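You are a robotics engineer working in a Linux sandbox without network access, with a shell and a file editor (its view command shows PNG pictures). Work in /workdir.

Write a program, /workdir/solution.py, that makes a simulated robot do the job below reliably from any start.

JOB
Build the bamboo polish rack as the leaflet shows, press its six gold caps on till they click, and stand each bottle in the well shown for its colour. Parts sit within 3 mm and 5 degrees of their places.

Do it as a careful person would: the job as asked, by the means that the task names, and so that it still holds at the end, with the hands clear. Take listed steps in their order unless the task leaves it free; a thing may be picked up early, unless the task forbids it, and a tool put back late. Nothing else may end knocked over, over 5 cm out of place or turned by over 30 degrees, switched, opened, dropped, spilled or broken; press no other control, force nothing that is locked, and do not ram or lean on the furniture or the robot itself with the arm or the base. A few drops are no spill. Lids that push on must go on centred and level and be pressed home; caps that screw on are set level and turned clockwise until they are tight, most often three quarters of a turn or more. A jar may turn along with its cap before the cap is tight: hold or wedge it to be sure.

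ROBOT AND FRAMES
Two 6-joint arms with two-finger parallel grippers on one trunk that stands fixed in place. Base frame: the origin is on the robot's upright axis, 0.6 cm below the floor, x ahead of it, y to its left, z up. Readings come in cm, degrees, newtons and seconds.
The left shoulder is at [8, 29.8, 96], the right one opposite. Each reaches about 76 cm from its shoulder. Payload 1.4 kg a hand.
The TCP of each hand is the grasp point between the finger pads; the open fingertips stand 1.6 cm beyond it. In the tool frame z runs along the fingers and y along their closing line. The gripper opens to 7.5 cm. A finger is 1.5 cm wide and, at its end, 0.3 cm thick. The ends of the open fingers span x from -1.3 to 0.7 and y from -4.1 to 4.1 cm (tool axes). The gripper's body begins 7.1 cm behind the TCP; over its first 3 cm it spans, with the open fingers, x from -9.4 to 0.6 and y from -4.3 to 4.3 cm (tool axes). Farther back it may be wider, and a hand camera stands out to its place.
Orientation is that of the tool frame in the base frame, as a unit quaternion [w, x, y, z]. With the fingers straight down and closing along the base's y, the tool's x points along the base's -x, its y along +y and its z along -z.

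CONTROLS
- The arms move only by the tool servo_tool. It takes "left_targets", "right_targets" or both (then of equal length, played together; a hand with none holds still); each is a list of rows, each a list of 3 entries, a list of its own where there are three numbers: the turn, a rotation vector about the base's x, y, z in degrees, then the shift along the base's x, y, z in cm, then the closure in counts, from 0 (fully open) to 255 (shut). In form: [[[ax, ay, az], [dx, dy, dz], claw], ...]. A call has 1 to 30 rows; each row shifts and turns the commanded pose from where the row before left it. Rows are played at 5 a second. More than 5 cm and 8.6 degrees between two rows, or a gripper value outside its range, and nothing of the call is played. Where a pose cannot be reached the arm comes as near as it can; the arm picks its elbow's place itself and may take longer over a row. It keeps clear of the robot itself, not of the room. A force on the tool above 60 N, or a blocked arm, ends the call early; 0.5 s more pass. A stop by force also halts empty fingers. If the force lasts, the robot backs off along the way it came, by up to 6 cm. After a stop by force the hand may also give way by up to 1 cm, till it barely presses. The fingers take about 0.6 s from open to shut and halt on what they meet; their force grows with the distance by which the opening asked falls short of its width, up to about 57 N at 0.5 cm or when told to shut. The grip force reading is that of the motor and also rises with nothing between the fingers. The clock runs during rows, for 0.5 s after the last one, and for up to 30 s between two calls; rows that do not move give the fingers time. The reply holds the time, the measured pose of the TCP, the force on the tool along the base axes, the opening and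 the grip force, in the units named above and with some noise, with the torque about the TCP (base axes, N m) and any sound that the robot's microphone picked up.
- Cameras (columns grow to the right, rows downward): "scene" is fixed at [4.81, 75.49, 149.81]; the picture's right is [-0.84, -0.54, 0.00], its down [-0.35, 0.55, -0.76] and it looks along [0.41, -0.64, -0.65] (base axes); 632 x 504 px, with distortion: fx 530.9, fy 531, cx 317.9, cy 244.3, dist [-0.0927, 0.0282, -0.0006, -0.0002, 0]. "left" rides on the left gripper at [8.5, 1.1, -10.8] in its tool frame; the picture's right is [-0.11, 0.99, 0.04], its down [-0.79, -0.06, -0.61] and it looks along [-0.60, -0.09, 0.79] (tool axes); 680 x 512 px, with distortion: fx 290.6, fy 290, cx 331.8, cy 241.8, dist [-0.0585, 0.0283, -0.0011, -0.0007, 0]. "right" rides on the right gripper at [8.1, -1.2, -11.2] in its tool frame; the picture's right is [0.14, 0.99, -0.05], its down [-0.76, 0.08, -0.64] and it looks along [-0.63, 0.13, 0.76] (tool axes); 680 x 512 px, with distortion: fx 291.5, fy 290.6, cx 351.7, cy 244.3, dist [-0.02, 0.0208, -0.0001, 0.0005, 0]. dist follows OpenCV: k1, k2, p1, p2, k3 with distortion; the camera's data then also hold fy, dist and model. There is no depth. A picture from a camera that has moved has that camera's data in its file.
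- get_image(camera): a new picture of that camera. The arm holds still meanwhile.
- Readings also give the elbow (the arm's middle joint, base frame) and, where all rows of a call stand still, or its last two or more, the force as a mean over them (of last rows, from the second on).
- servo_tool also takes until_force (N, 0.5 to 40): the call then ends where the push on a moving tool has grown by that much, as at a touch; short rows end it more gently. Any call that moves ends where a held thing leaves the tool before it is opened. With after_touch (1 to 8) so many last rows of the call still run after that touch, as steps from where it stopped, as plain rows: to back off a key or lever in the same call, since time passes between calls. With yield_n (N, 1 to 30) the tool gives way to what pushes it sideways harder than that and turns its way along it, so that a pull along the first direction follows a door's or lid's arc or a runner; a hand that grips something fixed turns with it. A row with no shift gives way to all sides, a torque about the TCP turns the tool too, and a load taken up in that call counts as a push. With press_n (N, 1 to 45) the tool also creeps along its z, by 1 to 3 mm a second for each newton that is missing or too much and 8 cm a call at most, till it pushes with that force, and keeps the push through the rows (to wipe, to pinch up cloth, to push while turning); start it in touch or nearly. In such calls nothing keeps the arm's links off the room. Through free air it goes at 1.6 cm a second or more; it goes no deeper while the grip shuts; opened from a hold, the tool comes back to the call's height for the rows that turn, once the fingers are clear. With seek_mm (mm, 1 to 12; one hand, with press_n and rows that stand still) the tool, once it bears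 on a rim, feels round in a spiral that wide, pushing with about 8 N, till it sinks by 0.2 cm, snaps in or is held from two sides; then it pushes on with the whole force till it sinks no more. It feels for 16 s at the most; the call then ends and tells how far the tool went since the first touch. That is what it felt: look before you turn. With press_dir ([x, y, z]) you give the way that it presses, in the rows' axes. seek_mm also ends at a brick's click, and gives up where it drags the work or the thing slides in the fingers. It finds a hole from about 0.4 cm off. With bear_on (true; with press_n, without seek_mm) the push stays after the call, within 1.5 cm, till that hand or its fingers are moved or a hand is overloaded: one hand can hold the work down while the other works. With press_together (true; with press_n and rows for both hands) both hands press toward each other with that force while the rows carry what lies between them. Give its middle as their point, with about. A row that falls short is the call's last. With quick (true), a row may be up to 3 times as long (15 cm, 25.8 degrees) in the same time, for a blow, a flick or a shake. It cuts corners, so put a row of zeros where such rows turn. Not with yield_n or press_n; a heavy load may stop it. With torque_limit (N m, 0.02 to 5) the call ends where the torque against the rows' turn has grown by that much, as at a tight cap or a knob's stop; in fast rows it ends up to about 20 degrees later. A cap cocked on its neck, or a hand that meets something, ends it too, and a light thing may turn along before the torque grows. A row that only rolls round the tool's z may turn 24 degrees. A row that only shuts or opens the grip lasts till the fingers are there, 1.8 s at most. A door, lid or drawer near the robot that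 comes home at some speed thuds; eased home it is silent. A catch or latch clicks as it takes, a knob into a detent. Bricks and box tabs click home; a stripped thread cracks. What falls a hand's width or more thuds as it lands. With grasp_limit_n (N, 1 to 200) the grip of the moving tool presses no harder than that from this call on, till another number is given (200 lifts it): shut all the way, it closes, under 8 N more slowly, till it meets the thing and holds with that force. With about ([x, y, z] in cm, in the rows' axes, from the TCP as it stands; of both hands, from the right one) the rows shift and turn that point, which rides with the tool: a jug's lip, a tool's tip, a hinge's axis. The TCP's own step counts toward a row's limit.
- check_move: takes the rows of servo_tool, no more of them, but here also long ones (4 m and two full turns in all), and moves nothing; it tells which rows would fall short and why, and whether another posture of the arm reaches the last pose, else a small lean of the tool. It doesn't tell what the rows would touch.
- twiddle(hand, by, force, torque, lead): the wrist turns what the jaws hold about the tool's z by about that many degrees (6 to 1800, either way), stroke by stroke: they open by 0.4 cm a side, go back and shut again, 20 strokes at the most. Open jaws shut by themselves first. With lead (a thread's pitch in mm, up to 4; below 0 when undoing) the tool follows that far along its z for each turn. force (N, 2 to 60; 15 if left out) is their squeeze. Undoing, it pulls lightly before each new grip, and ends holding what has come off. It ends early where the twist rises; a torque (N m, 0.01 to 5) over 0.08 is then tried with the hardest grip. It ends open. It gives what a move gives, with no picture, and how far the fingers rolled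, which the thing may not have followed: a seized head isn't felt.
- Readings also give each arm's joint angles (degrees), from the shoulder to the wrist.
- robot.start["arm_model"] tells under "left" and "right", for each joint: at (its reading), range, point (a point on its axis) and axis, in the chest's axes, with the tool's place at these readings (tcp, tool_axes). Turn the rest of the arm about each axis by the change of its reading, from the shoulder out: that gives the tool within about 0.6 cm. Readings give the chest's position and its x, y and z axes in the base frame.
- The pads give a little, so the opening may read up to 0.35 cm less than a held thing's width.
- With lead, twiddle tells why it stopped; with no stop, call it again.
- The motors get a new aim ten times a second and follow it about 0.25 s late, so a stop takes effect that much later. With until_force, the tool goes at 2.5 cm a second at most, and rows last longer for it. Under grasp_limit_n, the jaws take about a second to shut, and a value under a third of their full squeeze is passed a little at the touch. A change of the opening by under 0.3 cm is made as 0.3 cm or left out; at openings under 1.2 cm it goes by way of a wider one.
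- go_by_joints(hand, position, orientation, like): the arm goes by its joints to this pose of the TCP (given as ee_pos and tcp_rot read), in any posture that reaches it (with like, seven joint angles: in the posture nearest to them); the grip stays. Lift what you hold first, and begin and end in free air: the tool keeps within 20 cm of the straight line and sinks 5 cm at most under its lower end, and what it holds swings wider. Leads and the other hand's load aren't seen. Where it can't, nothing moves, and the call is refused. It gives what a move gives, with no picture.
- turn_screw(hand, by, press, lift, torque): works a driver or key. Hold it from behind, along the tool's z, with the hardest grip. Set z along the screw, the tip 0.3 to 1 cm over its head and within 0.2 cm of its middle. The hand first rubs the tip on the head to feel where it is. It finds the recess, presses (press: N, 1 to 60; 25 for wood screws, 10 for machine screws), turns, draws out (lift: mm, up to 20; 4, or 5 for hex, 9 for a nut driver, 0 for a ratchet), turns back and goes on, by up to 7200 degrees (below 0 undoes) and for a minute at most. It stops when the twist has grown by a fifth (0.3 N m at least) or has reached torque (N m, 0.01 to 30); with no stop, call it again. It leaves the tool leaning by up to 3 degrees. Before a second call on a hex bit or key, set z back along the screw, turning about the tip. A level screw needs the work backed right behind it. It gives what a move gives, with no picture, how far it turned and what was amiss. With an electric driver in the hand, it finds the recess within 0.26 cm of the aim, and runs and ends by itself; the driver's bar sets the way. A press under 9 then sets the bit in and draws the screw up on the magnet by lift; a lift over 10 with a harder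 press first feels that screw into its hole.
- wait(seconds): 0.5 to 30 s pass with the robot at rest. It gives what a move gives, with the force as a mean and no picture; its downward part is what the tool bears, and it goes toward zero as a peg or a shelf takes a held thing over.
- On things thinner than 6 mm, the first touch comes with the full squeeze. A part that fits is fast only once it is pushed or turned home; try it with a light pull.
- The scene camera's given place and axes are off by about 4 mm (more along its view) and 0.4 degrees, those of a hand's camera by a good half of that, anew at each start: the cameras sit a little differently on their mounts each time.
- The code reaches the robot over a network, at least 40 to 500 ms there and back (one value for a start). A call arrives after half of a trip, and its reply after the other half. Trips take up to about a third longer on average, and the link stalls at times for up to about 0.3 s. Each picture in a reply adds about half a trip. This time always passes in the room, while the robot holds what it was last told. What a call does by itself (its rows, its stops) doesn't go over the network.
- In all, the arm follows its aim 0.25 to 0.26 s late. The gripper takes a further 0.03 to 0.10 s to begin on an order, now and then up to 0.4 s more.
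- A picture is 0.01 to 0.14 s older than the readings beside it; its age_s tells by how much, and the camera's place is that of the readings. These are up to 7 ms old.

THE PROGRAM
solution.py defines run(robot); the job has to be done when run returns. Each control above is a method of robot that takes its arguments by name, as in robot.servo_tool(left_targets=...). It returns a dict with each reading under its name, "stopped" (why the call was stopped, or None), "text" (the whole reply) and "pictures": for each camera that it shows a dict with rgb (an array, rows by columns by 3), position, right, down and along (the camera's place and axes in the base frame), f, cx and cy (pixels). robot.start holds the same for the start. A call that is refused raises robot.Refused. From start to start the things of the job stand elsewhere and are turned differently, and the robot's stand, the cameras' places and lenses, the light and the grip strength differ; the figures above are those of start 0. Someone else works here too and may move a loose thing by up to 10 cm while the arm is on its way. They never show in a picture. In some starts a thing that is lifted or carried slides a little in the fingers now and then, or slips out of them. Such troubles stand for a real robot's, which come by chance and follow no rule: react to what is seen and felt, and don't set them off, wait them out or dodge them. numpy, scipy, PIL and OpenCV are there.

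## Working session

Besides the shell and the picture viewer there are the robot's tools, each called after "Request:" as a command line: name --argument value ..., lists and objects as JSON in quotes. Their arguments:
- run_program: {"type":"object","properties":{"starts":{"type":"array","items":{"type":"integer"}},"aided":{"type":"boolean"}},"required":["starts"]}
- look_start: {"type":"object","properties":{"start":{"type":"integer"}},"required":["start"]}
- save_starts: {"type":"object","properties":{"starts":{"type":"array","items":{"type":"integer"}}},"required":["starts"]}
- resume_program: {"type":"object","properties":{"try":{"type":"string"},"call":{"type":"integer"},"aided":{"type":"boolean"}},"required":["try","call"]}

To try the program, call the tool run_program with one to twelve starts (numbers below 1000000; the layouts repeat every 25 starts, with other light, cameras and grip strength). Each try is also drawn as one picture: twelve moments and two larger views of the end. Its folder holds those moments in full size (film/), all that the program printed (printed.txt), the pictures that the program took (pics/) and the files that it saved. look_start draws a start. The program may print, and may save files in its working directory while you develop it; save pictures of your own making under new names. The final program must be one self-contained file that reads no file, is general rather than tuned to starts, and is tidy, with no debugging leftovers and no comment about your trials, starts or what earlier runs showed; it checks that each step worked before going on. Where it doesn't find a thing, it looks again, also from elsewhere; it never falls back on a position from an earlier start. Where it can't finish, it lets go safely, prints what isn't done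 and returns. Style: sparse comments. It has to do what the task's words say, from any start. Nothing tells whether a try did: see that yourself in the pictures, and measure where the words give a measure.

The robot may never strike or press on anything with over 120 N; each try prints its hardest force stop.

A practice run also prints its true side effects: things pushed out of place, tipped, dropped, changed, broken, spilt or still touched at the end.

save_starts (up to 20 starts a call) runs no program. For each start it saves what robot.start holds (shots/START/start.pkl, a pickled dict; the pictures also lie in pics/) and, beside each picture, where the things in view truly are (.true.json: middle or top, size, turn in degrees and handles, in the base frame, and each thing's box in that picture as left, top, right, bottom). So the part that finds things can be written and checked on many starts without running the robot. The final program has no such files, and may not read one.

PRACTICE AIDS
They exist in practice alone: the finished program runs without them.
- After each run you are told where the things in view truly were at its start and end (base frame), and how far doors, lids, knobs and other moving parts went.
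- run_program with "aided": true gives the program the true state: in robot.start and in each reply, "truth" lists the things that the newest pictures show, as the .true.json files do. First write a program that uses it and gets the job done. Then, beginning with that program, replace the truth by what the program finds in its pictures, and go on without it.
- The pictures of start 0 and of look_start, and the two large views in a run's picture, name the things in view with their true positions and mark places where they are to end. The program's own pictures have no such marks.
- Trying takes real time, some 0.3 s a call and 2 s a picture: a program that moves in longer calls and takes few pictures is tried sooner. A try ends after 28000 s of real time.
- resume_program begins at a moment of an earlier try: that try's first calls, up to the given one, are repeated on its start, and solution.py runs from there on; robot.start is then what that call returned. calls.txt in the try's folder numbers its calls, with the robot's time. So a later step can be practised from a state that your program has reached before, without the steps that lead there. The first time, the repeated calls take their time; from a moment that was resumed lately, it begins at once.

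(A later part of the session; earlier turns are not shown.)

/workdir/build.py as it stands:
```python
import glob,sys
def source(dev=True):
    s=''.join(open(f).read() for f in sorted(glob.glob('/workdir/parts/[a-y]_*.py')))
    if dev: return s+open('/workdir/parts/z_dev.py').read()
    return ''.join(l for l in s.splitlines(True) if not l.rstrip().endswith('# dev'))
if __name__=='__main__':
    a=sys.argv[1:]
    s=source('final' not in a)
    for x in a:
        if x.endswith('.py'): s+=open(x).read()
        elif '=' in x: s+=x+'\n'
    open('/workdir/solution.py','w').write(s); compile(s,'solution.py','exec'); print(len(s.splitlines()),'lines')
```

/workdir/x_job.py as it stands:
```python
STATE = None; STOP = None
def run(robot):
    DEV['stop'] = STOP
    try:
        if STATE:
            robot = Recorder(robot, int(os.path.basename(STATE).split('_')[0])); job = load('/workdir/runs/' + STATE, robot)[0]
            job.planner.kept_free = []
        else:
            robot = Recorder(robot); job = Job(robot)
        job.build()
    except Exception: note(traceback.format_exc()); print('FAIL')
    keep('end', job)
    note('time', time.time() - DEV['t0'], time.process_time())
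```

```bash
cd /workdir && cat parts/g_survey.py parts/h_plan.py
```

```text
# ---------------------------------------------------------------- looking over the table

TABLE_AREA = (14, 86, -66, 70)
KIT = {SHELF: 3, SIDE: 2, BOTTLE: 9, CAP: 6}
# Azimuth and heading (both toward the middle), radius and tilt of the hand.
SURVEY = {"left": [(0, 0, 17, 10), (0, -30, 21, 20), (-30, 15, 21, 20), (-28, 45, 32, 20), (8, 70, 40, 12),
                   (14, 5, 43, 20), (30, 30, 41, 10), (48, 0, 36, 5), (35, 45, 29, 5), (10, 10, 24, 0)],
          "right": [(0, 0, 26, 0), (10, -45, 38, 10), (3, -10, 43, 20), (3, 45, 38, 10),
                    (14, 5, 43, 20), (30, 30, 41, 10), (48, 0, 36, 5), (35, 45, 29, 5)]}
# Distance, tilt, swing and roll of closer looks.
CLOSE_LOOKS = [(27, 0, 0, 55), (28, 22, -40, 0), (28, 25, 0, 0), (28, 22, 40, 0), (27, 0, 0, -55)]
SEARCH_LOOKS = [(28, 5), (28, 20, -35), (28, 20, 35)]


def spots_in(area, step):
    return lattice(np.arange(area[0], area[1], step), np.arange(area[2], area[3], step), [0])


def level(T, height=None):
    return pose(rz(yaw_of(T)), (T[0, 3], T[1, 3], T[2, 3] if height is None else height))


class Bench:
    """The two arms and what they know of the table."""

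    def __init__(self, robot):
        start = robot.start
        brackets = {hand: inv(read_pose(start, hand)) @ camera_pose(start["pictures"][hand]) for hand in SIGN}
        self.world = World(brackets, table_height=74.5)
        self.arms = {hand: Arm(robot, self.world, hand) for hand in SIGN}
        self.base = self.room = None

    def use(self, hand):
        """Hands the middle of the table to one arm."""
        for arm in self.arms.values():
            if arm.hand != hand:
                arm.park()
        return self.arms[hand]

    def sweep(self, hand, turn=0.0):
        arm, inward, views = self.use(hand), -SIGN[hand], []
        arm.grip(FULL_OPENING)
        for azimuth, heading, radius, tilt in SURVEY[hand]:
            place = mount_of(hand) + rz(inward * (azimuth + turn)) @ (radius, 0, 3)
            arm.travel(np.clip(ik(hand, pose(tool_rot(inward * (heading - 2 * turn), tilt), place)), LOW_LIMIT, HIGH_LIMIT))
            views.append(arm.snap())
        return views

    def learn_table_colour(self, views):
        spots = lattice(np.arange(32, 52), np.arange(-35, 35), [0])
        for hand in SIGN:
            tones = []
            for view in views:
                if view.hand == hand:
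                    self.world.locate(view)
                    uv = view.pixels(spots)
                    tones.append(view.at(view.tones(), uv[view.at(view.clear, uv)]))
            tones, grey = np.vstack(tones), np.zeros(3)
            for tint in (0.3, 0.2, 0.12):
                grey = np.median(tones[np.linalg.norm((tones - grey)[:, :2], axis=1) < tint], 0)
            self.world.grey[hand] = grey
        for view in views:
            self.world.locate(view)

    def find_base(self, views):
        """Finds the base with arms that are not yet calibrated, and calibrates both on it."""
        world, best = self.world, {}
        for view in views:
            world.locate(view)
            for T, score in world.search(BASE, [view], BASE.rests, 1, spots_in((25, 70, -35, 35), 1.0), (3, 3, 4, 1, 1, 1), (0.7, 0.45)):
                score += 0.5 * view.at(view.clear, view.pixels(apply(T, BASE.skin))).mean()
                if score > best.get(view.hand, [1.3])[0]:
                    best[view.hand] = score, level(T, 0), view
        note("base", [(round(s, 2), T[:3, 3]) for s, T, _ in best.values()])  # dev
        if len(best) < 2:
            return False
        for _, T, first in sorted(best.values(), key=lambda sighting: -sighting[0]):
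            self.base = self.base or world.add(BASE, T if T[0, 1] > 0 else T @ pose(rz(180)), on_table(2, 4))
            for view in sorted(views, key=lambda view: np.abs(view.q - first.q).sum()):
                if view.hand == first.hand:
                    world.observe(view)
        return True

    def find_kit(self, views):
        world = self.world
        self.find_leaflet(views)
        for shape, count in KIT.items():
            missing = count - len(world.all(shape))
            if not missing:
                continue
            for view in views:
                world.locate(view)
            cells = spots_in(TABLE_AREA, 0.4)
            if not shape.period:
                self.map_table(views)
                cells = cells[self.room_at(cells) > -2.5]
            for T, score in world.search(shape, views, shape.rests[:1], missing, cells, least=(0.3, 0.47 if shape is CAP else 0.55)):
                note("found", shape.name, T[:3, 3], round(yaw_of(T)), round(score, 2))  # dev
                thing = world.add(shape, level(T, shape.rests[0][2, 3] * world.scale), on_table(0.3, 2))
                if shape is SIDE:
                    thing.in_holder = True
                    world.loosen(thing, np.array([0.5, 0.5, 0, 0, 0, 0.05]))
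            if shape in (SIDE, CAP):
                world.fade(2)
                for view in views:
                    world.observe(view)
        return all(len(world.all(shape)) == count for shape, count in KIT.items())

    def map_table(self, views):
        """For each centimetre of the table, the distance to its edge or to anything that isn't of the kit."""
        world = self.world
        xs, ys = np.arange(*TABLE_AREA[:2]), np.arange(*TABLE_AREA[2:])
        cells = lattice(xs, ys, [0])
        placed = [(thing.shape, world.place_of(thing)) for thing in world.standing()]
        bare, other = np.zeros((2, len(cells)))
        for view in views:
            world.locate(view)
            known = view.cover([apply(inv(view.pose) @ T, hull * world.scale) for shape, T in placed for hull in shape.hulls], 3)
            votes = view.votes("table", cells, ~known)
            bare, other = bare + (votes > 0), other + (votes < 0)
        free = bare > 0.5 * other
        for shape, T in placed:
            if shape is not SIDE:
                free |= shape.distance(apply(inv(T), cells) / world.scale) < 1.5
        free = np.pad(ndimage.median_filter(free.reshape(len(xs), len(ys)), 3), 1)
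        patches = ndimage.label(ndimage.binary_opening(free, np.ones((3, 3))))[0]
        free &= ndimage.binary_dilation(patches == np.bincount(patches[patches > 0]).argmax(), iterations=2)
        self.room = np.where(free, ndimage.distance_transform_edt(free) - 0.5, 0.5 - ndimage.distance_transform_edt(~free))[1:-1, 1:-1]

    def room_at(self, points):
        return ndimage.map_coordinates(self.room, (points[:, :2] - TABLE_AREA[::2]).T, order=1, cval=-5)

    def find_leaflet(self, views):
        for view in views:
            self.world.locate(view)
        plans = find_plans(views)[:3]
        self.world.furniture = [(LEAFLET, plan.pose) for plan in plans[:1]]
        return plans

    def read_leaflet(self, views):
        """The nine colours that the leaflet shows, or None."""
        plans = self.find_leaflet(views)
        for ways in ([(24, 30), (22, 35, 15), (24, 25, -15)], [(30, 40), (30, 20, 20), (26, 30, -20)]):
            target = plans[0].pose[:3, 3] if plans else self.base.local[:3, 3] + (12, 0, 10)
            views = views + self.use("right").look_at(target, ways)
            plans = self.find_leaflet(views)
            if len(plans) == 3 and plans[0].clarity > 0.25:
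                break
        return np.median([plan.tones for plan in plans], 0) if plans else None

    def survey(self):
        """Finds the kit, and gives the bottles in the leaflet's order."""
        world, views = self.world, []
        for turn in (0, 6, -5):
            views = views[-18:] + self.sweep("left", turn) + self.sweep("right", turn)
            keep("sweep", self, views)  # dev
            if not world.grey:
                self.learn_table_colour(views)
            if (self.base or self.find_base(views)) and self.find_kit(views):
                break
        else:
            raise Trouble("the whole kit wasn't found")
        self.map_table(views)
        rightmost = min(apply(thing.local, thing.shape.skin)[:, 1].min() for thing in world.things)
        world.right_limit = min(-43, rightmost - 7)
        painted = [bottle_tone(world, bottle.local, views) for bottle in world.all(BOTTLE)]
        shown = self.read_leaflet(views)
        if shown is None or any(tone is None for tone in painted):
            raise Trouble("the colours couldn't be read")
        for bottle, tone in zip(world.all(BOTTLE), painted):
            bottle.colour = tone
        for hand in ("right", "left"):
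            self.use(hand).look_at(self.base.local[:3, 3], CLOSE_LOOKS)
        self.shown = shown  # dev
        return [world.all(BOTTLE)[k] for k in match_colours(shown, painted)]

    def find_again(self, thing):
        """Looks for a lost part round its last place, from more and more sides, and then all over the table."""
        world, last, views = self.world, self.world.middle_of(thing) * (1, 1, 0), []
        cells = spots_in(TABLE_AREA, 1.0 if thing is self.base else 0.4)
        cells = cells[self.room_at(cells) > (-10 if thing.shape.period else -2.5)]
        for hand in sorted(SIGN, key=lambda hand: np.linalg.norm(last - mount_of(hand))):
            arm = self.use(hand)
            arm.open_on_the_way(FULL_OPENING)
            views += arm.look_at(last, SEARCH_LOOKS)
            keep("search", self, thing, views)  # dev
            if views and self.recognise(thing, views, cells[np.linalg.norm(cells - last, axis=1) < 16]):
                return
        sweep = self.sweep("left") + self.sweep("right")
        for view in sweep:
            world.observe(view)
        keep("search", self, thing, views + sweep)  # dev
        if not self.recognise(thing, views + sweep, cells):
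            raise Trouble(f"a {thing.shape.name} wasn't found again")

    def recognise(self, thing, views, cells):
        world, shape = self.world, thing.shape
        for view in views:
            world.locate(view)
        for T, score in world.search(shape, views, shape.rests, 3 if shape is BOTTLE else 1, cells, least=(0.3, 0.5)):
            owner, tone = thing, bottle_tone(world, T, views) if shape is BOTTLE else None
            if tone is not None:
                owner = min(world.all(BOTTLE), key=lambda other: np.linalg.norm((other.colour - tone) * (1, 1, 0.4)) - 0.3 * other.lost)
            if shape is BASE and T[0, 1] < 0:
                T = T @ pose(rz(180))
            note("refound", shape.name, world.things.index(owner), world.middle_of(owner), T[:3, 3], lean_of(T), score)  # dev
            world.put(owner, None, T, on_table(0.3, 2) + (1, 1, 0, 0, 0, 0.05))
            owner.in_holder = shape is SIDE and lean_of(T) < 20 and T[2, 3] > HOLDER_TOP / 2
        return not thing.lost


# ---------------------------------------------------------------- choosing how to carry a part

RELAY_COST = 3.3


class Hold:
    """A way to grip a part: the tool's pose in the part's frame, with the pads' middle at the given point."""

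    def __init__(self, R, point, width, cost, floor=0.2, precise=True, slack=1.5):
        tips = lattice((-0.5, 0.6), (-width / 2 - 0.5, width / 2 + 0.5), [1.6 - PAD]) @ R.T
        self.point = np.array([point[0], point[1], max(point[2], floor - tips[:, 2].min())])
        self.tool = pose(R, self.point - PAD * R[:, 2])
        self.width, self.cost, self.precise = width, cost, precise
        self.opening = min(width + slack, FULL_OPENING)


def holds(shape, s):
    if shape is BASE:
        for end, y, tilt in itertools.product((-1, 1), (-5, -2.5, 0), (0, 10, 20, 30)):
            yield Hold(tool_rot(90, tilt), (end * 10.93 * s, y * s, 0), 1.75 * s, (tilt / 30) ** 2, 0.95 * s, slack=0.85)
    elif shape is SIDE:
        for heading, tilt in itertools.product((90, -90), range(-10, 51, 10)):
            for cost, point in enumerate([(0, 2.3, 3.7), (0, 4.6, 5.8), (0, -1, 3.4)]):
                yield Hold(tool_rot(heading, tilt), np.array(point) * s, 1.2 * s, cost / 2 + ((tilt - 15) / 25) ** 2)
        for heading, tilt in itertools.product((0, 180), range(-60, 71, 10)):
            yield Hold(tool_rot(heading, tilt), (0, 5 * s, 0), 5 * s, 1.5 + ((tilt - 10) / 25) ** 2, 5.6 * s, -20 <= tilt <= 40)
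    elif shape is SHELF:
        for x, tilt in itertools.product((0, -2.5, 2.5, -5, -7.5), range(0, 41, 10)):
            for skew in (0, -6, 6) if tilt < 30 else (0,):
                cost = (x / 3) ** 2 + ((tilt - 8) / 25) ** 2 + abs(skew)
                yield Hold(rx(skew) @ tool_rot(0, tilt), (x * s, 0, 0), 4.7 * s, cost, 0.25, abs(x) < 6 and not skew)
    elif shape is CAP:
        for tilt in (-50, -36, -20, 0, 12, 24, 34, 42, 47, 51, 60):
            yield Hold(tool_rot(0, tilt), (0, 0, 0.75), 1.6 * s, ((tilt - 12) / 22) ** 2, 0.3, -25 < tilt < 45)
        # At full stretch the hand lies so flat that only a roll keeps its camera off the table.
        for tilt, roll, side in itertools.product((52, 54, 56, 58, 60, 62), (6, 14, 21, 27, 33, 38), (-1, 1)):
            if abs(50 + roll / 4 - tilt) < 4:
                yield Hold(tool_rot(0, tilt, side * roll), (-0.1, 0, 0.75), 1.6 * s + roll / 200, 5 + roll / 5, 0.05, False, 0.9)
    else:
        for tilt in (-60, -45, -20, 0, 12, 24, 36, 48, 62):
            yield Hold(tool_rot(0, tilt), (0, 0, 5.2 * s), 1.55 * s, ((tilt - 12) / 30) ** 2)


def variants(shape, T):
    """The poses in which a part looks as it does at T."""
    if shape is BASE:
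        return [T]
    if not shape.period and abs(T[2, 2]) < 0.7:
        T = T @ pose(rz(np.arctan2(T[2, 1], T[2, 0]) / RAD))
    return [T @ pose(rz(turn)) for turn in range(0, 360, shape.period or 15)]


def strain(q):
    """How awkward a configuration is."""
    if not within_limits(q):
        return np.inf
    spare = np.r_[np.minimum(q - LOW_LIMIT, HIGH_LIMIT - q), body_gap(q) - 1 if q[2] + 2 * abs(q[0]) > 120 else 3]
    if spare[-1] < 0:
        return np.inf
    return 2 * (np.maximum(0, 1 - spare / (10, 10, 30, 10, 10, 10, 3)) ** 2).sum() + (q[4] / 50) ** 2 + (q[5] / 150) ** 2


class Stop:
    """One end of a carry: an arm with a hold on the part at pose T, which it comes to from a height above."""

    def __init__(self, arm, hold, T, height, cost):
        self.arm, self.hold, self.T, self.height, self.cost = arm, hold, T, height, cost


class Planner:
    def __init__(self, bench):
        self.bench, self.world = bench, bench.world
        self.kept_free = []

    def stop(self, arm, thing, hold, T, entry=None):
        """The best way for this arm and hold to get at the part at pose T. The entry is the motion from T to where fitting starts."""
        world, shape, best, bound = self.world, thing.shape, None, np.inf
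        top = apply(T, shape.skin * world.scale)[:, 2].max()
        options = [(strain(world.joints(arm.hand, U @ hold.tool)), U) for U in variants(shape, T)]
        for cost, U in sorted(options, key=lambda option: option[0]):
            if cost >= bound:
                break
            height = max(3.5, top + 2 - apply(U, hold.point)[2])
            moves = [shift(0, 0, h) for h in (0, 1.5, height)] + ([] if entry is None else [entry, raised(entry, 3.5)])
            way = [world.joints(arm.hand, move @ U @ hold.tool) for move in moves]
            if not all(within_limits(q, 0 if entry is None else 2) for q in way):
                continue
            gap = arm.clearance(way[:3], hold.opening, ignore=[thing], extra=[(shape, U)] * (shape is not BASE), floor=-0.6, tips=0.5).min()
            cost = max([cost] + [strain(q) for q in way[3:4]]) + 4 * max(0, 1 - gap / 0.9) ** 2
            if gap > 0.3 and cost < bound:
                best, bound = Stop(arm, hold, U, height, cost), cost
        return best

    def stops(self, thing, T, choices, entry=None):
        stops = [self.stop(arm, thing, hold, T, entry) for arm in self.bench.arms.values() for hold in choices]
        return sorted(filter(None, stops), key=lambda stop: stop.cost + stop.hold.cost)

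    def base_move(self):
        """The way to where the arms' levers are short enough to press each cap home, and the parts that stand in it."""
        world, base, s = self.world, self.bench.base, self.world.scale
        moves = lattice(np.arange(-15, 6), np.arange(-14, 15), (-16, -8, 0, 8, 16))
        poses = np.array([shift(x, y, 0) @ base.local @ pose(rz(turn)) for x, y, turn in moves])
        pegs = apply_all(poses, lattice((-SLOT_X, SLOT_X), ROW_Y, [0]) * s)
        lever = np.min([np.linalg.norm((pegs - mount_of(hand))[..., :2], axis=2) for hand in SIGN], 0).max(1)
        costs = (np.maximum(0, lever - 45.3) / 1.2) ** 2 + (np.maximum(0, 39 - poses[:, 0, 3]) / 2) ** 2 + 8 * poses[:, 0, 0] ** 2
        costs += 1.5 * moves.any(1) + 0.05 * np.linalg.norm(moves * (1, 1, 0.3), axis=1)
        others = [thing for thing in world.standing() if thing is not base and not thing.carrier]
        feet = [apply(thing.local, thing.shape.skin * s) * (1, 1, 0) + 0.8 * UP for thing in others]
        rim = loop(oblong(11.8, 9))[:, :3] * s
        best, bound = ([], []), costs[~moves.any(1)][0]
        for k in np.argsort(costs):
            if costs[k] >= bound:
                break
            way = [blend(base.local, poses[k], share) for share in (0.25, 0.5, 0.75, 1)]
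            gaps = np.min([BASE.distance(apply(inv(T), np.vstack(feet)) / s) * s for T in way], 0)
            gaps = np.minimum.reduceat(gaps, np.cumsum([0] + [len(points) for points in feet[:-1]]))
            blocking = [thing for thing, gap in zip(others, gaps) if gap < (3 if thing.in_holder else 1.6)]
            overhang = np.maximum(0, 0.5 - self.bench.room_at(apply_all(np.array(way), rim).reshape(-1, 3)))
            cost = costs[k] + sum({SIDE: 100, SHELF: 4}.get(thing.shape, 1.0) for thing in blocking) + 0.3 * (overhang ** 2).sum()
            if cost < bound:
                best, bound = (way, blocking), cost
        note("base move", base.local[:2, 3], yaw_of(base.local), [(T[:2, 3], yaw_of(T)) for T in best[0][-1:]], [t.shape.name for t in best[1]], bound)  # dev
        return best

    def base_grip(self, way):
        """A hold on the base's rim with which one arm can drag it all the way."""
        base, options = self.bench.base, []
        for first in self.stops(base, base.local, list(holds(BASE, self.world.scale))):
            stops = [first] + [self.stop(first.arm, base, first.hold, T) for T in way]
            if all(stops):
                options.append((first.hold.cost + first.cost + max(stop.cost for stop in stops), first))
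        if not options:
            raise Trouble("the base can't be reached")
        return min(options, key=lambda option: option[0])[1]

    def presser(self, cap):
        """The hand with the shorter lever over a cap, and how to turn it."""
        top = apply(self.world.place_of(cap), UP * CAP_TOP * self.world.scale)
        hand = min(SIGN, key=lambda hand: np.linalg.norm((top - mount_of(hand))[:2]))
        arm, offset, options = self.bench.arms[hand], top - mount_of(hand), []
        for roll in range(-105, 106, 15):
            R = tool_rot(np.arctan2(offset[1], offset[0]) / RAD, 0, roll)
            way = [self.world.joints(hand, pose(R, top + UP * height - R @ FINGERTIPS)) for height in (0, 2.5)]
            cost = max(map(strain, way))
            if cost < np.inf and arm.clearance(way, 0.5, ignore=[cap]).min() > 0.5:
                options.append((cost, R))
        if not options:
            raise Trouble("a cap is too far away to be pressed")
        return hand, min(options, key=lambda option: option[0])[1]

    def free_poses(self, thing, rest, origin):
        """Poses on the table or the bare base where a part can be put down, each with a cost for being cramped or far off."""
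        world, shape, s = self.world, thing.shape, self.world.scale
        rest = pose(rest[:3, :3], rest[:3, 3] * s)
        period = shape.period if abs(rest[2, 2]) > 0.9 else 360
        poses = np.array([shift(*spot) @ pose(rz(yaw)) @ rest for spot in spots_in((22, 60, -36, 42), 2.0)
                          for yaw in range(0, period or 1, 30)])
        points = apply_all(poses, shape.skin[::1 + len(shape.skin) // 40] * s).reshape(-1, 3) * (1, 1, 0) + 0.6 * UP
        room = self.bench.room_at(points) - 1
        for other in world.standing():
            if other is not thing and not other.carrier:
                room = np.minimum(room, other.shape.distance(apply(inv(other.local), points) / s) * s)
        for T in self.kept_free:
            room = np.minimum(room, BASE.distance(apply(inv(T), points) / s) * s - 2)
        room = room.reshape(len(poses), -1).min(1)
        found = [(T, max(0, 4 - gap) / 3 + np.linalg.norm(T[:3, 3] - origin) / 30) for T, gap in zip(poses, room) if gap > 1.2]
        if shape is SIDE and not self.kept_free:
            found += [(self.bench.base.local @ pose(rz(yaw), (x, 0, BASE_TOP * s)) @ rest, 1.0)
                      for x in (-2, 2) for yaw in (-30, 0, 30, 150, 180, 210)]
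        return found

    def relay(self, thing, firsts, lasts, rest, bound):
        """The cheapest place to put a part down between one of the first holds and one of the last."""
        world, options = self.world, []
        poses = self.free_poses(thing, rest, firsts[0].T[:3, 3])
        poses = [poses[k] for k in np.random.default_rng(0).permutation(len(poses))[:600 if thing.shape.period else 120]] + poses[-12:]

        def rough(stops, T):
            ways = variants(thing.shape, T)[::1 if thing.shape.period else 3]
            costs = [stop.cost + stop.hold.cost + min(strain(world.joints(stop.arm.hand, U @ stop.hold.tool)) for U in ways)
                     for stop in stops]
            return (min(costs), stops[np.argmin(costs)]) if stops else (0, None)

        for T, cramped in poses:
            (cost, first), (further, last) = rough(firsts, T), rough(lasts, T)
            options.append((cost + further + cramped, cramped, T, first, last))
        best = None
        for cost, cramped, T, first, last in sorted(options, key=lambda option: option[0])[:60]:
            if cost >= bound:
                break
            ends = [(stop, self.stop(stop.arm, thing, stop.hold, T)) for stop in (first, last) if stop]
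            if all(there for _, there in ends):
                cost = cramped + sum(stop.cost + stop.hold.cost + there.cost for stop, there in ends)
                if cost < bound:
                    best, bound = ends[0], cost
        return best

    def best_few(self, stops, count):
        return [stop for arm in self.bench.arms.values() for stop in [stop for stop in stops if stop.arm is arm][:count]]

    def aside(self, thing, firsts=None):
        """Where to pick a part and where to put it down, out of the way."""
        firsts = firsts or self.stops(thing, self.world.place_of(thing), list(holds(thing.shape, self.world.scale)))
        for rest in (pose(), thing.shape.rests[-1]):
            relay = self.relay(thing, self.best_few(firsts, 4), [], rest, np.inf) if firsts else None
            if relay:
                return relay
        raise Trouble(f"there is no way to move a {thing.shape.name}")

    def carry(self, thing, seat):
        """The next carry toward the seat: where to pick, where to put, and whether that is the seat itself."""
        choices = list(holds(thing.shape, self.world.scale))
        firsts = self.stops(thing, self.world.place_of(thing), choices)
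        lasts = self.stops(thing, seat, [hold for hold in choices if hold.precise], entry_motion(thing.shape, seat, self.world.scale))
        if not firsts:
            raise Trouble(f"a {thing.shape.name} can't be reached")
        if not lasts:
            raise Trouble(f"the place of a {thing.shape.name} can't be reached")
        direct = [(a.cost + a.hold.cost + 1.5 * b.cost, a, b) for a in firsts for b in lasts if (a.arm, a.hold) == (b.arm, b.hold)]
        cost, pick, put = min(direct, key=lambda option: option[0], default=(np.inf, None, None))
        if cost > RELAY_COST + 1:
            relay = self.relay(thing, self.best_few(firsts, 4), self.best_few(lasts, 2), pose(), cost - RELAY_COST)
            if relay or not pick:
                return *(relay or self.aside(thing, firsts)), False
        return pick, put, True
```

```bash
cd /workdir && cat parts/i_fit.py parts/j_job.py parts/z_dev.py; cat lg
```

```text
# ---------------------------------------------------------------- fitting parts by feel

class Fitting:
    """Guides the held part about its seat: a turn about the pivot, an offset and a force, all in the seat's axes."""

    def __init__(self, arm, seat, T, pivot, turn, offset):
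        self.arm, self.seat, self.seated, self.pivot = arm, seat, inv(seat) @ T, np.array(pivot, float)
        self.state = {"turn": turn, "offset": offset, "force": (0, 0, 0), "at": pivot}
        self.path, self.pushes = [], []

    def target(self, turn, offset):
        return self.seat @ shift(*offset) @ about(rot(turn), self.pivot) @ self.seated @ inv(self.arm.held.local)

    def tool(self):
        return self.target(self.state["turn"], self.state["offset"])

    def then(self, rows, **changes):
        before = np.array(list(self.state.values()), float)
        self.state.update(changes)
        for turn, offset, force, at in np.linspace(before, np.array(list(self.state.values())), rows + 1)[1:]:
            self.path.append(self.arm.joints(self.target(turn, offset)))
            point = apply(self.arm.held.local @ inv(self.seated), at)
            self.pushes.append(self.arm.push_for(self.path[-1], self.seat[:3, :3] @ force, point))
        return self

    def go(self):
        """Plays the stages so far and gives the part's pose against the seat."""
        path, pushes, self.path, self.pushes = self.path, self.pushes, [], []
        self.arm.play(path, pushes)
        off = inv(self.seat) @ self.arm.tool() @ self.arm.held.local @ inv(self.seated)
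        note("  at", rotvec(off[:3, :3]), apply(off, self.pivot) - self.pivot, "F", self.arm.reply[self.arm.hand + "_force"], "asked", *self.state.values())  # dev
        return off


def side_entry(s):
    return np.array([0, 7.5 * s, 0]), (-6, 7, 0), (-0.25, -0.55, (BASE_TOP - SLOT_FLOOR) * s)


def fit_side(fitting, s):
    """The back corner finds the slot's wall, sinks, finds the slot's end, and the rest follows it in."""
    depth = (BASE_TOP - SLOT_FLOOR) * s
    fitting.then(3, offset=(-0.25, -0.55, depth)).then(2, force=(0, 0, -1.5))
    fitting.then(4, offset=(0.05, -0.55, depth - 0.3), force=(1.5, 0, -1.5))
    off = fitting.then(5, turn=(-6, 0, 0), offset=(0, -0.5, 0.2), force=(0, 0, -0.5)).go()
    if apply(off, fitting.pivot)[2] > depth - 0.35:
        return False
    fitting.then(4, offset=(0, -0.05, 0.15), force=(0, 1.2, 0))
    fitting.then(8, turn=(0, 0, 0), offset=(0, 0, 0), force=(0, 1.0, -1.5), at=(0, 2, 0))
    off = fitting.then(3, force=(0, 0, -6), at=(0, 0, 0)).then(3, force=(0, 0, -1)).go()
    return apply(off, [fitting.pivot, -fitting.pivot])[:, 2].max() < 0.4


def shelf_entry(s):
    return np.zeros(3), (11, 0, 0), (0, -0.25, PEG_HEIGHT * s)


def fit_shelf(fitting, s):
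    """Laid askew on the two pegs, the shelf is drawn back till their tips catch in its holes."""
    tip, holes = PEG_HEIGHT * s, [(-SLOT_X * s, 0, 0), (SLOT_X * s, 0, 0)]
    fitting.then(3, offset=(0, -0.25, tip)).then(2, force=(0, 0, -1.5))
    fitting.then(5, offset=(0, 0.1, tip - 0.2), force=(0, 1.6, -1.5))
    off = fitting.then(6, turn=(0, 0, 0), offset=(0, 0, tip - 0.8), force=(0, 0.3, -1.5)).go()
    if apply(off, holes)[:, 2].max() > tip - 0.35:
        return False
    off = fitting.then(5, offset=(0, 0, 0), force=(0, 0, -1)).then(3, force=(0, 0, -6)).then(3, force=(0, 0, -1)).go()
    return apply(off, holes)[:, 2].max() < 0.4


def cap_entry(s):
    return np.zeros(3), (22, 0, 0), (0, -0.25, (PEG_HEIGHT - SHELF_TOP) * s)


def fit_cap(fitting, s):
    """Laid askew on the peg, the cap is drawn back till the tip catches in its bore."""
    tip = (PEG_HEIGHT - SHELF_TOP) * s
    fitting.then(3, offset=(0, -0.25, tip - 0.1)).then(2, force=(0, 0, -1.2))
    fitting.then(5, offset=(0, 0.15, tip - 0.25), force=(0, 1.7, -1.2))
    fitting.then(7, turn=(0, 0, 0), offset=(0, 0, tip - 0.5), force=(0, 0.5, -1.5))
    off = fitting.then(3, offset=(0, 0, 0.1), force=(0, 0, -4)).then(2, force=(0, 0, -1)).go()
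    return off[2, 3] < 0.36


def bottle_entry(s):
    return np.array([0, -BOTTLE_RADIUS * s, 0]), (14, 0, 0), (0, 0.45, (SHELF_TOP - WELL_FLOOR) * s)


def fit_bottle(fitting, s):
    """The low edge of the leaning bottle dips into the well and is drawn to its wall."""
    rim = (SHELF_TOP - WELL_FLOOR) * s
    fitting.then(3, offset=(0, 0.45, rim - 0.3)).then(2, force=(0, 0, -1))
    fitting.then(5, offset=(0, -0.1, rim - 0.55), force=(0, -1.2, -1))
    fitting.then(6, turn=(0, 0, 0), offset=(0, 0, 0.15), force=(0, -0.2, -1), at=(0, 0, 0))
    off = fitting.then(3, offset=(0, 0, 0), force=(0, 0, -3)).then(2, force=(0, 0, -1)).go()
    return off[2, 3] < rim - 0.4


FITS = {SIDE: (side_entry, fit_side), SHELF: (shelf_entry, fit_shelf), CAP: (cap_entry, fit_cap), BOTTLE: (bottle_entry, fit_bottle)}


def entry_motion(shape, seat, s):
    pivot, turn, offset = FITS[shape][0](s)
    return seat @ shift(*offset) @ about(rot(turn), pivot) @ inv(seat)


# ---------------------------------------------------------------- the job

BASE_DRAG = 2.5
TRIES = 6
PLACES = ([(SIDE, end) for end in (1, -1)] + [(SHELF, row) for row in range(3)]
          + [(CAP, row, end) for row in (2, 1, 0) for end in (-1, 1)]
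          + [(BOTTLE, row, column) for row in (2, 1, 0) for column in (2, 1, 0)])


def between_pads(shape, local, point):
    """A part's pose in the tool once the closing fingers have centred and aligned it."""
    across = local[1, :3]
    across = unit(across * (1, 1, 0)) if not shape.period else np.round(across * (np.abs(across) == np.abs(across).max()) / np.abs(across).max())
    grip = apply(local, point)
    turn = np.cross(local[:3, :3] @ across, (0, 1, 0)) / RAD
    return shift(0, -grip[1], 0) @ about(rot(turn * (np.linalg.norm(turn) < (4 if shape is CAP else 20))), grip) @ local


class Job:
    def __init__(self, robot):
        self.bench = Bench(robot)
        self.world, self.planner = self.bench.world, Planner(self.bench)
        self.bottles, self.built, self.clicked = [], {}, set()

    def peg(self, end, row, height):
        """A point on a peg's axis, at a height above its step."""
        return apply(self.world.place_of(self.built[SIDE, end]), np.array([0, ROW_Y[row], STEP_TOP[row] + height]) * self.world.scale)

    def seat(self, place):
        """The pose that a part has to take, going by the parts that are already there."""
        shape, *index = place
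        base, s = self.bench.base.local, self.world.scale
        if shape is SIDE:
            return base @ shift(index[0] * SLOT_X * s, 0, SLOT_FLOOR * s)
        if shape is SHELF:
            a, b = (self.peg(end, index[0], PEG_HEIGHT) for end in (-1, 1))
            return pose(rz(np.arctan2(*(b - a)[1::-1]) / RAD), (a + b) / 2 - UP * PEG_HEIGHT * s)
        if shape is CAP:
            return pose(base[:3, :3], self.peg(index[1], index[0], PEG_HEIGHT) - UP * (PEG_HEIGHT - SHELF_TOP) * s)
        return self.world.place_of(self.built[SHELF, index[0]]) @ shift(WELL_X[index[1]] * s, 0, WELL_FLOOR * s)

    def grasp(self, thing, stop):
        arm, hold, world = self.bench.use(stop.arm.hand), stop.hold, self.world
        world.reframe(thing, inv(world.place_of(thing)) @ stop.T)
        arm.open_on_the_way(hold.opening)
        arm.travel(arm.joints(raised(stop.T @ hold.tool, stop.height)))
        arm.look()
        note("  before grip", thing.fit)  # dev
        if thing.fit is not None and thing.fit < (0.5 if thing.shape.period else 0.3):
            thing.lost = True
            raise Trouble(f"the {thing.shape.name} isn't where it was")
        if thing.shape is BASE:
            arm.slide(raised(thing.local @ hold.tool, 1.3))
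            arm.look()
            arm.slide(raised(thing.local @ hold.tool, 1.0))
            arm.trim(0.1)
        arm.slide(world.place_of(thing) @ hold.tool)
        arm.trim(0.12)
        arm.grip(0)
        note("  grip", arm.width, hold.width, arm.reply[arm.hand + "_grasp_force"])  # dev
        if abs(arm.width - hold.width) > 0.4:
            arm.grip(max(hold.opening, arm.width + 1))
            thing.lost = True
            raise Trouble(f"the {thing.shape.name} wasn't gripped")

    def pick(self, thing, stop):
        arm, world = stop.arm, self.world
        self.grasp(thing, stop)
        world.hand_over(thing, arm.hand, arm.hand, arm.q)
        world.constrain(thing, between_pads(thing.shape, thing.local, stop.hold.point), (0, 1, 0, 1, 0, 1),
                        (0.4, 1.0, 0.4, 0.05, 0.04, 0.05), PAD * UP)
        arm.held, arm.hold = thing, stop.hold
        arm.slide(raised(arm.tool(), 3.5))
        arm.look()

    def release(self, arm, carrier, height):
        thing, arm.held = arm.held, None
        self.world.hand_over(thing, carrier, arm.hand, arm.q)
        self.world.loosen(thing, np.array([1, 1, 0.5, 0.06, 0.06, 0.08]))
        arm.grip(arm.hold.opening)
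        arm.slide(raised(arm.tool(), height), learn=0.3)
        arm.look()

    def put_down(self, stop):
        arm = stop.arm
        fitting = Fitting(arm, shift(*stop.T[:3, 3]), stop.T, np.zeros(3), (0, 0, 0), (0, 0, 3))
        arm.travel(arm.joints(fitting.tool()))
        arm.look()
        fitting.then(3, offset=(0, 0, 0.5)).then(3, offset=(0, 0, 0)).then(1, force=(0, 0, -1)).go()
        self.release(arm, None, stop.height)

    def insert(self, thing, place, stop):
        arm, s = stop.arm, self.world.scale
        entry, fit = FITS[thing.shape]
        pivot, turn, offset = entry(s)
        way = pose(rz(round(yaw_of(inv(self.seat(place)) @ stop.T) / 15) * 15))

        def poised(height):
            seat = self.seat(place)
            return Fitting(arm, seat, seat @ way, pivot, turn, offset + UP * height)

        arm.travel(arm.joints(poised(3.5).tool()))
        for _ in range(3):
            arm.look()
            arm.slide(poised(0.9).tool())
            arm.look()
            fitting = poised(0.6)
            arm.slide(fitting.tool())
            arm.trim(0.1)
            keep("fit", self, place, stop, fitting)  # dev
            fitted = fit(fitting, s)
            self.world.loosen(self.bench.base, on_table(0.15, 0.6))
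            if fitted:
                break
            note("MISFIT", thing.shape.name)  # dev
            arm.slide(raised(arm.tool(), 1.5), learn=0)
            arm.slide(poised(2).tool())
        else:
            raise Trouble(f"the {thing.shape.name} wouldn't go in")
        self.world.reframe(thing, inv(way))
        self.release(arm, self.bench.base, stop.height)
        note("  seated", twist_of(inv(self.seat(place)) @ self.world.place_of(thing)), thing.fit)  # dev
        self.built[place] = thing

    def fetch_base(self):
        """Clears a way and drags the bare base by its rim to within a short reach."""
        world, base = self.world, self.bench.base
        for _ in range(3):
            way, blocking = self.planner.base_move()
            self.planner.kept_free = way
            if not way:
                break
            for thing in sorted(blocking, key=lambda thing: -thing.shape.skin[:, 2].max()):
                pick, put = self.planner.aside(thing)
                note("ASIDE", thing.shape.name, pick.arm.hand, pick.T[:2, 3], put.T[:2, 3])  # dev
                self.pick(thing, pick)
                self.put_down(put)
            keep("step", self)  # dev
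            stop = self.planner.base_grip(way)
            arm = stop.arm
            self.grasp(base, stop)
            start, in_hand = base.local, inv(arm.tool()) @ base.local
            step = (way[-1] - start)[:3, 3]
            shares = (1 - np.cos(np.linspace(0, np.pi, 8 + int(np.linalg.norm(step))))) / 2
            path = [arm.joints(blend(start, way[-1], share) @ inv(in_hand)) for share in shares]
            base.lost = True
            arm.play(path, [arm.push_for(q, BASE_DRAG * unit(step), in_hand[:3, 3]) for q in path])
            arm.play([arm.q] * 3)
            world.put(base, None, level(arm.tool() @ in_hand, 0), on_table(0.5, 3))
            arm.grip(stop.hold.opening)
            arm.slide(raised(arm.tool(), 4), learn=0.3)
            arm.open_on_the_way(FULL_OPENING)
            arm.look_at(base.local[:3, 3], SEARCH_LOOKS[:2])
            note("dragged", arm.hand, base.local[:2, 3], yaw_of(base.local), base.fit)  # dev
        self.planner.kept_free = []

    def press(self, cap):
        """Presses a cap from straight above, ever harder, till it clicks. Pressed off centre, it cocks and needs another try."""
        def fingers(height):
            top = apply(self.world.place_of(cap), UP * CAP_TOP * self.world.scale)
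            return pose(R, top + UP * height - R @ (FINGERTIPS + (0, aside, 0)))

        def bear(forces):
            arm.play([q] * len(forces), [arm.push_for(q, -1.12 * force * UP, FINGERTIPS) for force in forces])

        hand, R = self.planner.presser(cap)
        arm = self.bench.use(hand)
        for aside in (0, 0.17, -0.17):
            arm.open_on_the_way(4)
            arm.travel(arm.joints(fingers(2)))
            arm.look()
            arm.grip(0)
            arm.slide(fingers(0.4))
            arm.trim(0.08)
            arm.slide(fingers(0), learn=0)
            q, clicks = arm.aim, arm.clicks
            bear([1, 4, 9, 14])
            for force in (20, 26, 31, 35, 39, 43, 46, 49, 52):
                bear([force] * 2)
                if arm.clicks > clicks or arm.overdrive() > 14.6 or np.linalg.norm(arm.reply[hand + "_force"]) > 49:
                    break
            note("  press", hand, aside, force, arm.reply[hand + "_force"], arm.overdrive(), arm.clicks > clicks)  # dev
            bear(np.linspace(force, 0, 8))
            arm.slide(fingers(2), learn=0)
            if arm.clicks > clicks:
                self.clicked.add(cap)
                return
        raise Trouble("a cap didn't click")

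    def install(self, place):
        shape, *index = place
        if shape is BOTTLE:
            thing = self.bottles[3 * (2 - index[0]) + index[1]]
        else:
            thing = min(self.loose(shape), key=lambda thing: self.world.middle_of(thing)[0])
        for _ in range(4):
            pick, put, final = self.planner.carry(thing, self.seat(place))
            note("CARRY", shape.name, self.world.things.index(thing), index, pick.arm.hand, "tilt", round(180 - lean_of(pick.hold.tool)), pick.hold.point, pick.cost, put.cost, final)  # dev
            self.pick(thing, pick)
            if final:
                return self.insert(thing, place, put)
            self.put_down(put)
        raise Trouble(f"a {shape.name} couldn't be brought to its place")

    def loose(self, shape):
        return [thing for thing in self.world.all(shape) if thing not in self.built.values()]

    def free_hands(self):
        """After a trouble: backs off, and puts down whatever is still in the fingers."""
        for arm in self.bench.arms.values():
            if arm.held and arm.width < arm.hold.width - 0.6:
                self.world.hand_over(arm.held, None, arm.hand, arm.q)
                arm.held.lost, arm.held = True, None
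            if arm.tool()[2, 3] < 18:
                arm.glide([arm.lifted(arm.q, height) for height in (1.5, 3)], 0.5, 0)
            if arm.held:
                self.put_down(self.planner.aside(arm.held, [Stop(arm, arm.hold, arm.tool(), 0, 0)])[1])

    def attempt(self, action, *arguments):
        for left in reversed(range(TRIES)):
            try:
                if left < TRIES - 1:
                    self.free_hands()
                keep("step", self)  # dev
                for thing in self.world.things:
                    if thing.lost:
                        self.bench.find_again(thing)
                return action(*arguments)
            except Trouble as trouble:
                note("TROUBLE", trouble)  # dev
                if not left:
                    raise

    def build(self):
        self.bottles = self.bottles or self.bench.survey()
        if not self.built:
            self.attempt(self.fetch_base)
        for place in PLACES:
            if DEV.get("stop") == len(self.built): return  # dev
            if place[0] is BOTTLE:
                for cap in [self.built[CAP, row, end] for end in (1, -1) for row in range(3)]:
                    if cap not in self.clicked:
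                        self.attempt(self.press, cap)
            if place not in self.built:
                self.attempt(self.install, place)
        for arm in self.bench.arms.values():
            arm.park()


# ---------------------------------------------------------------- development only
import os, pickle, time, copy, sys, traceback
np.set_printoptions(precision=2, suppress=True, linewidth=200)
DEV = {"out": None, "n": 0, "t0": time.time(), "draw": True}


def note(*a):
    print(f"[{DEV['n']}]", *[round(float(x), 2) if isinstance(x, (float, np.floating)) else x for x in a], file=DEV["out"], flush=True)


class Recorder:
    def __init__(s, robot, n=0):
        s.robot, s.start, s.Refused = robot, robot.start, robot.Refused
        DEV["out"] = open("out.txt", "w"); DEV["n"] = n; s.log = open("calls.pkl", "wb"); s.put("start", {}, robot.start)
    def put(s, name, kw, r):
        pickle.dump((DEV["n"], name, kw, dict(r, pictures={c: {k: v for k, v in p.items() if k != "rgb"} for c, p in r["pictures"].items()})), s.log); s.log.flush()
    def __getattr__(s, name):
        def call(**kw):
            DEV["n"] += 1
            r = getattr(s.robot, name)(**kw); s.put(name, kw, r)
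            if name != "get_image":
                extra = [l for l in r["text"].split("\n") if l.strip() and not l.startswith(("left_", "right_", "chest", "clock", "left joints", "right joints", "stops so far"))]
                if extra: note("TEXT", extra)
            return r
        return call


class Pick(pickle.Pickler):
    def persistent_id(s, o):
        if isinstance(o, Shape): return ("shape", o.name)
        if isinstance(o, type) and globals().get(o.__name__) is o: return ("class", o.__name__)
        if type(o).__name__ in ("Recorder", "Replay", "Fake"): return ("robot", 0)
    def reducer_override(s, o):
        if isinstance(o, View): return object.__new__, (View,), dict(o.__dict__, cache={})
        return NotImplemented


class Fake: pass


def load(path, robot=Fake()):
    class U(pickle.Unpickler):
        def persistent_load(s, k):
            if k[0] == "shape": return [v for v in globals().values() if isinstance(v, Shape) and v.name == k[1]][0]
            return globals()[k[1]] if k[0] == "class" else robot
    return U(open(path, "rb")).load()


def keep(tag, *state):
    if DEV["out"]:
        os.makedirs("state", exist_ok=True)
        with open(f"state/{DEV['n']:03d}_{tag}.pkl", "wb") as f: Pick(f).dump(state)


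def overlay(w, view, z=1, mask=False):
    im = view.rgb[..., ::-1].copy()
    if mask: im[cv2.morphologyEx(view.clear.astype(np.uint8), cv2.MORPH_GRADIENT, np.ones((2, 2))) > 0] = (255, 100, 0)
    im = cv2.resize(im, None, fx=z, fy=z, interpolation=cv2.INTER_CUBIC); tool = view.pose @ inv(w.bracket(view.hand))
    th = [t for t in w.things if not t.lost and (t.carrier == view.hand or t.carrier not in SIGN)]
    pl = [(t.shape, w.place_of(t, tool)) for t in th]
    for t, (s, T) in zip(th, pl):
        p, uv, n = w.visible_outline(view, s, T, pl)
        if not len(uv): continue
        d, f = view.find_edges(uv, n, np.full(len(uv), 2.))
        for u, g in zip(uv, f & (abs(d) < 1.2)): cv2.circle(im, tuple((((u + .5) * z - .5) * 16).round().astype(int)), 10, (0, 255, 0) if g else (0, 0, 255), -1, cv2.LINE_AA, 4)
    return im


def saw(w, view):
    bad = [f"{t.shape.name}{w.things.index(t)}:{t.fit:.2f}" for t in w.things if t.fit is not None and (t.fit < 0.4 or t.carrier in SIGN)]
    if bad: note("  fit", *bad)
    if DEV["out"] and DEV["draw"]:
        os.makedirs("ov", exist_ok=True); cv2.imwrite(f"ov/{DEV['n']:03d}.jpg", overlay(w, view), [1, 88])
#!/bin/bash
W=${W:-150} /workdir/log.sh $1 100000 | grep -v -e trim -e resnap -e "heard: snap" | sed 's/np.float64//g; s/asked.*//; s/  */ /g' | tail -${2:-100}
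```

```bash
cd /workdir && rm -rf v/parts_bak3 && cp -r parts v/parts_bak3 && python3 build.py x_job.py STOP=11 && df -h . | tail -1 && du -sh runs
```

```text
2102 lines
/dev/vda        252G  3.7G   78G   5% /
2.2G	runs
```

Request:
run_program --starts '[0,3]' --aided true

```text
start 0: the program ran to its end; ended at 548 s after 353 calls; force stops 0; side effects: none; picture: runs/043_start0/film.png
truly, at the start (base frame, cm): rack base middle [52.5, 11.2, 76.0], turned -95.0 degrees; stepped side middle [55.8, 33.6, 80.4], turned 172.0 degrees; stepped side middle [60.8, 32.9, 80.4], turned 172.0 degrees; bamboo shelf middle [39.2, -20.6, 75.7], turned -85.0 degrees; gel polish bottle middle [30.8, 42.7, 78.5], turned -165.0 degrees; gel polish bottle middle [50.8, 44.0, 78.5], turned -157.0 degrees; gel polish bottle middle [38.9, 40.6, 78.5], turned 64.0 degrees; bamboo shelf middle [48.3, -20.8, 75.7], turned -79.0 degrees; gel polish bottle middle [44.3, 26.9, 78.5], turned 14.0 degrees; gel polish bottle middle [38.1, 16.7, 78.5], turned -96.0 degrees; gel polish bottle middle [30.0, 16.4, 78.5], turned -70.0 degrees; bamboo shelf middle [57.1, -18.7, 75.7], turned -88.0 degrees; gel polish bottle middle [33.3, 33.1, 78.5], turned 95.0 degrees; gel polish bottle middle [31.8, 26.7, 78.5], turned -74.0 degrees; gel polish bottle middle [33.7, 13.2, 78.5], turned -72.0 degrees; locking cap middle [62.9, -26.2, 75.9], turned 175.0 degrees
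truly, at the end (base frame, cm): rack base middle [41.5, 14.2, 76.0], turned -103.0 degrees; stepped side middle [39.4, 5.4, 80.6], turned -103.0 degrees; stepped side middle [43.6, 23.0, 80.6], turned -103.0 degrees; bamboo shelf middle [36.8, 15.3, 79.1], turned -103.0 degrees; gel polish bottle middle [30.8, 42.7, 78.5], turned -165.0 degrees; gel polish bottle middle [50.8, 44.0, 78.5], turned -157.0 degrees; gel polish bottle middle [38.9, 40.6, 78.5], turned 64.0 degrees; bamboo shelf middle [41.5, 14.2, 81.6], turned -103.0 degrees; gel polish bottle middle [46.5, 32.0, 78.5], turned 13.0 degrees; gel polish bottle middle [40.6, 34.0, 78.5], turned -65.0 degrees; gel polish bottle middle [30.0, 16.4, 78.5], turned -70.0 degrees; bamboo shelf middle [46.2, 13.1, 84.1], turned -103.0 degrees; gel polish bottle middle [33.3, 33.1, 78.5], turned 95.0 degrees; gel polish bottle middle [31.8, 26.7, 78.5], turned -74.0 degrees; gel polish bottle middle [44.2, -5.9, 78.5], turned -87.0 degrees; locking cap middle [39.4, 5.4, 83.1], turned -79.0 degrees

start 3: the program ran to its end; ended at 598 s after 403 calls; force stops 0; side effects: rack shelf is still touched; picture: runs/043_start3/film.png
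truly, at the start (base frame, cm): rack base middle [49.2, 2.7, 75.9], turned -91.0 degrees; stepped side middle [54.9, 29.1, 80.2], turned -176.0 degrees; stepped side middle [59.7, 30.7, 80.2], turned 5.0 degrees; bamboo shelf middle [39.4, -29.7, 75.6], turned -84.0 degrees; gel polish bottle middle [39.3, 42.6, 78.4], turned -72.0 degrees; gel polish bottle middle [26.2, 37.2, 78.4], turned 141.0 degrees; gel polish bottle middle [32.4, 22.6, 78.4], turned 63.0 degrees; bamboo shelf middle [45.8, -24.8, 75.6], turned -76.0 degrees; gel polish bottle middle [39.5, 37.7, 78.4], turned -15.0 degrees; gel polish bottle middle [33.0, 9.6, 78.4], turned -87.0 degrees; gel polish bottle middle [37.9, 32.4, 78.4], turned -76.0 degrees; bamboo shelf middle [55.2, -25.1, 75.6], turned -73.0 degrees; gel polish bottle middle [50.9, 41.7, 78.4], turned -125.0 degrees; gel polish bottle middle [37.2, 11.8, 78.4], turned -110.0 degrees; gel polish bottle middle [41.3, 20.0, 78.4], turned 111.0 degrees; locking cap middle [38.1, -11.2, 75.8], turned -48.0 degrees
truly, at the end (base frame, cm): rack base middle [40.2, 2.9, 75.9], turned -90.0 degrees; stepped side middle [40.2, -5.9, 80.4], turned -90.0 degrees; stepped side middle [40.3, 11.8, 80.4], turned -90.0 degrees; bamboo shelf middle [35.5, 3.0, 78.9], turned 90.0 degrees; gel polish bottle middle [39.3, 42.6, 78.4], turned -72.0 degrees; gel polish bottle middle [26.2, 37.2, 78.4], turned 141.0 degrees; gel polish bottle middle [32.4, 22.6, 78.4], turned 63.0 degrees; bamboo shelf middle [40.2, 2.9, 81.4], turned 90.0 degrees; gel polish bottle middle [39.5, 37.7, 78.4], turned -15.0 degrees; gel polish bottle middle [38.3, 26.1, 78.4], turned -68.0 degrees; gel polish bottle middle [37.9, 32.4, 78.4], turned -76.0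 degrees; bamboo shelf middle [44.7, 7.5, 87.7], turned 89.0 degrees; gel polish bottle middle [50.9, 41.7, 78.4], turned -125.0 degrees; gel polish bottle middle [46.2, 23.9, 78.4], turned -93.0 degrees; gel polish bottle middle [41.3, 20.0, 78.4], turned 111.0 degrees; locking cap middle [57.0, -40.5, 75.8], turned 89.0 degrees
FAIL
```

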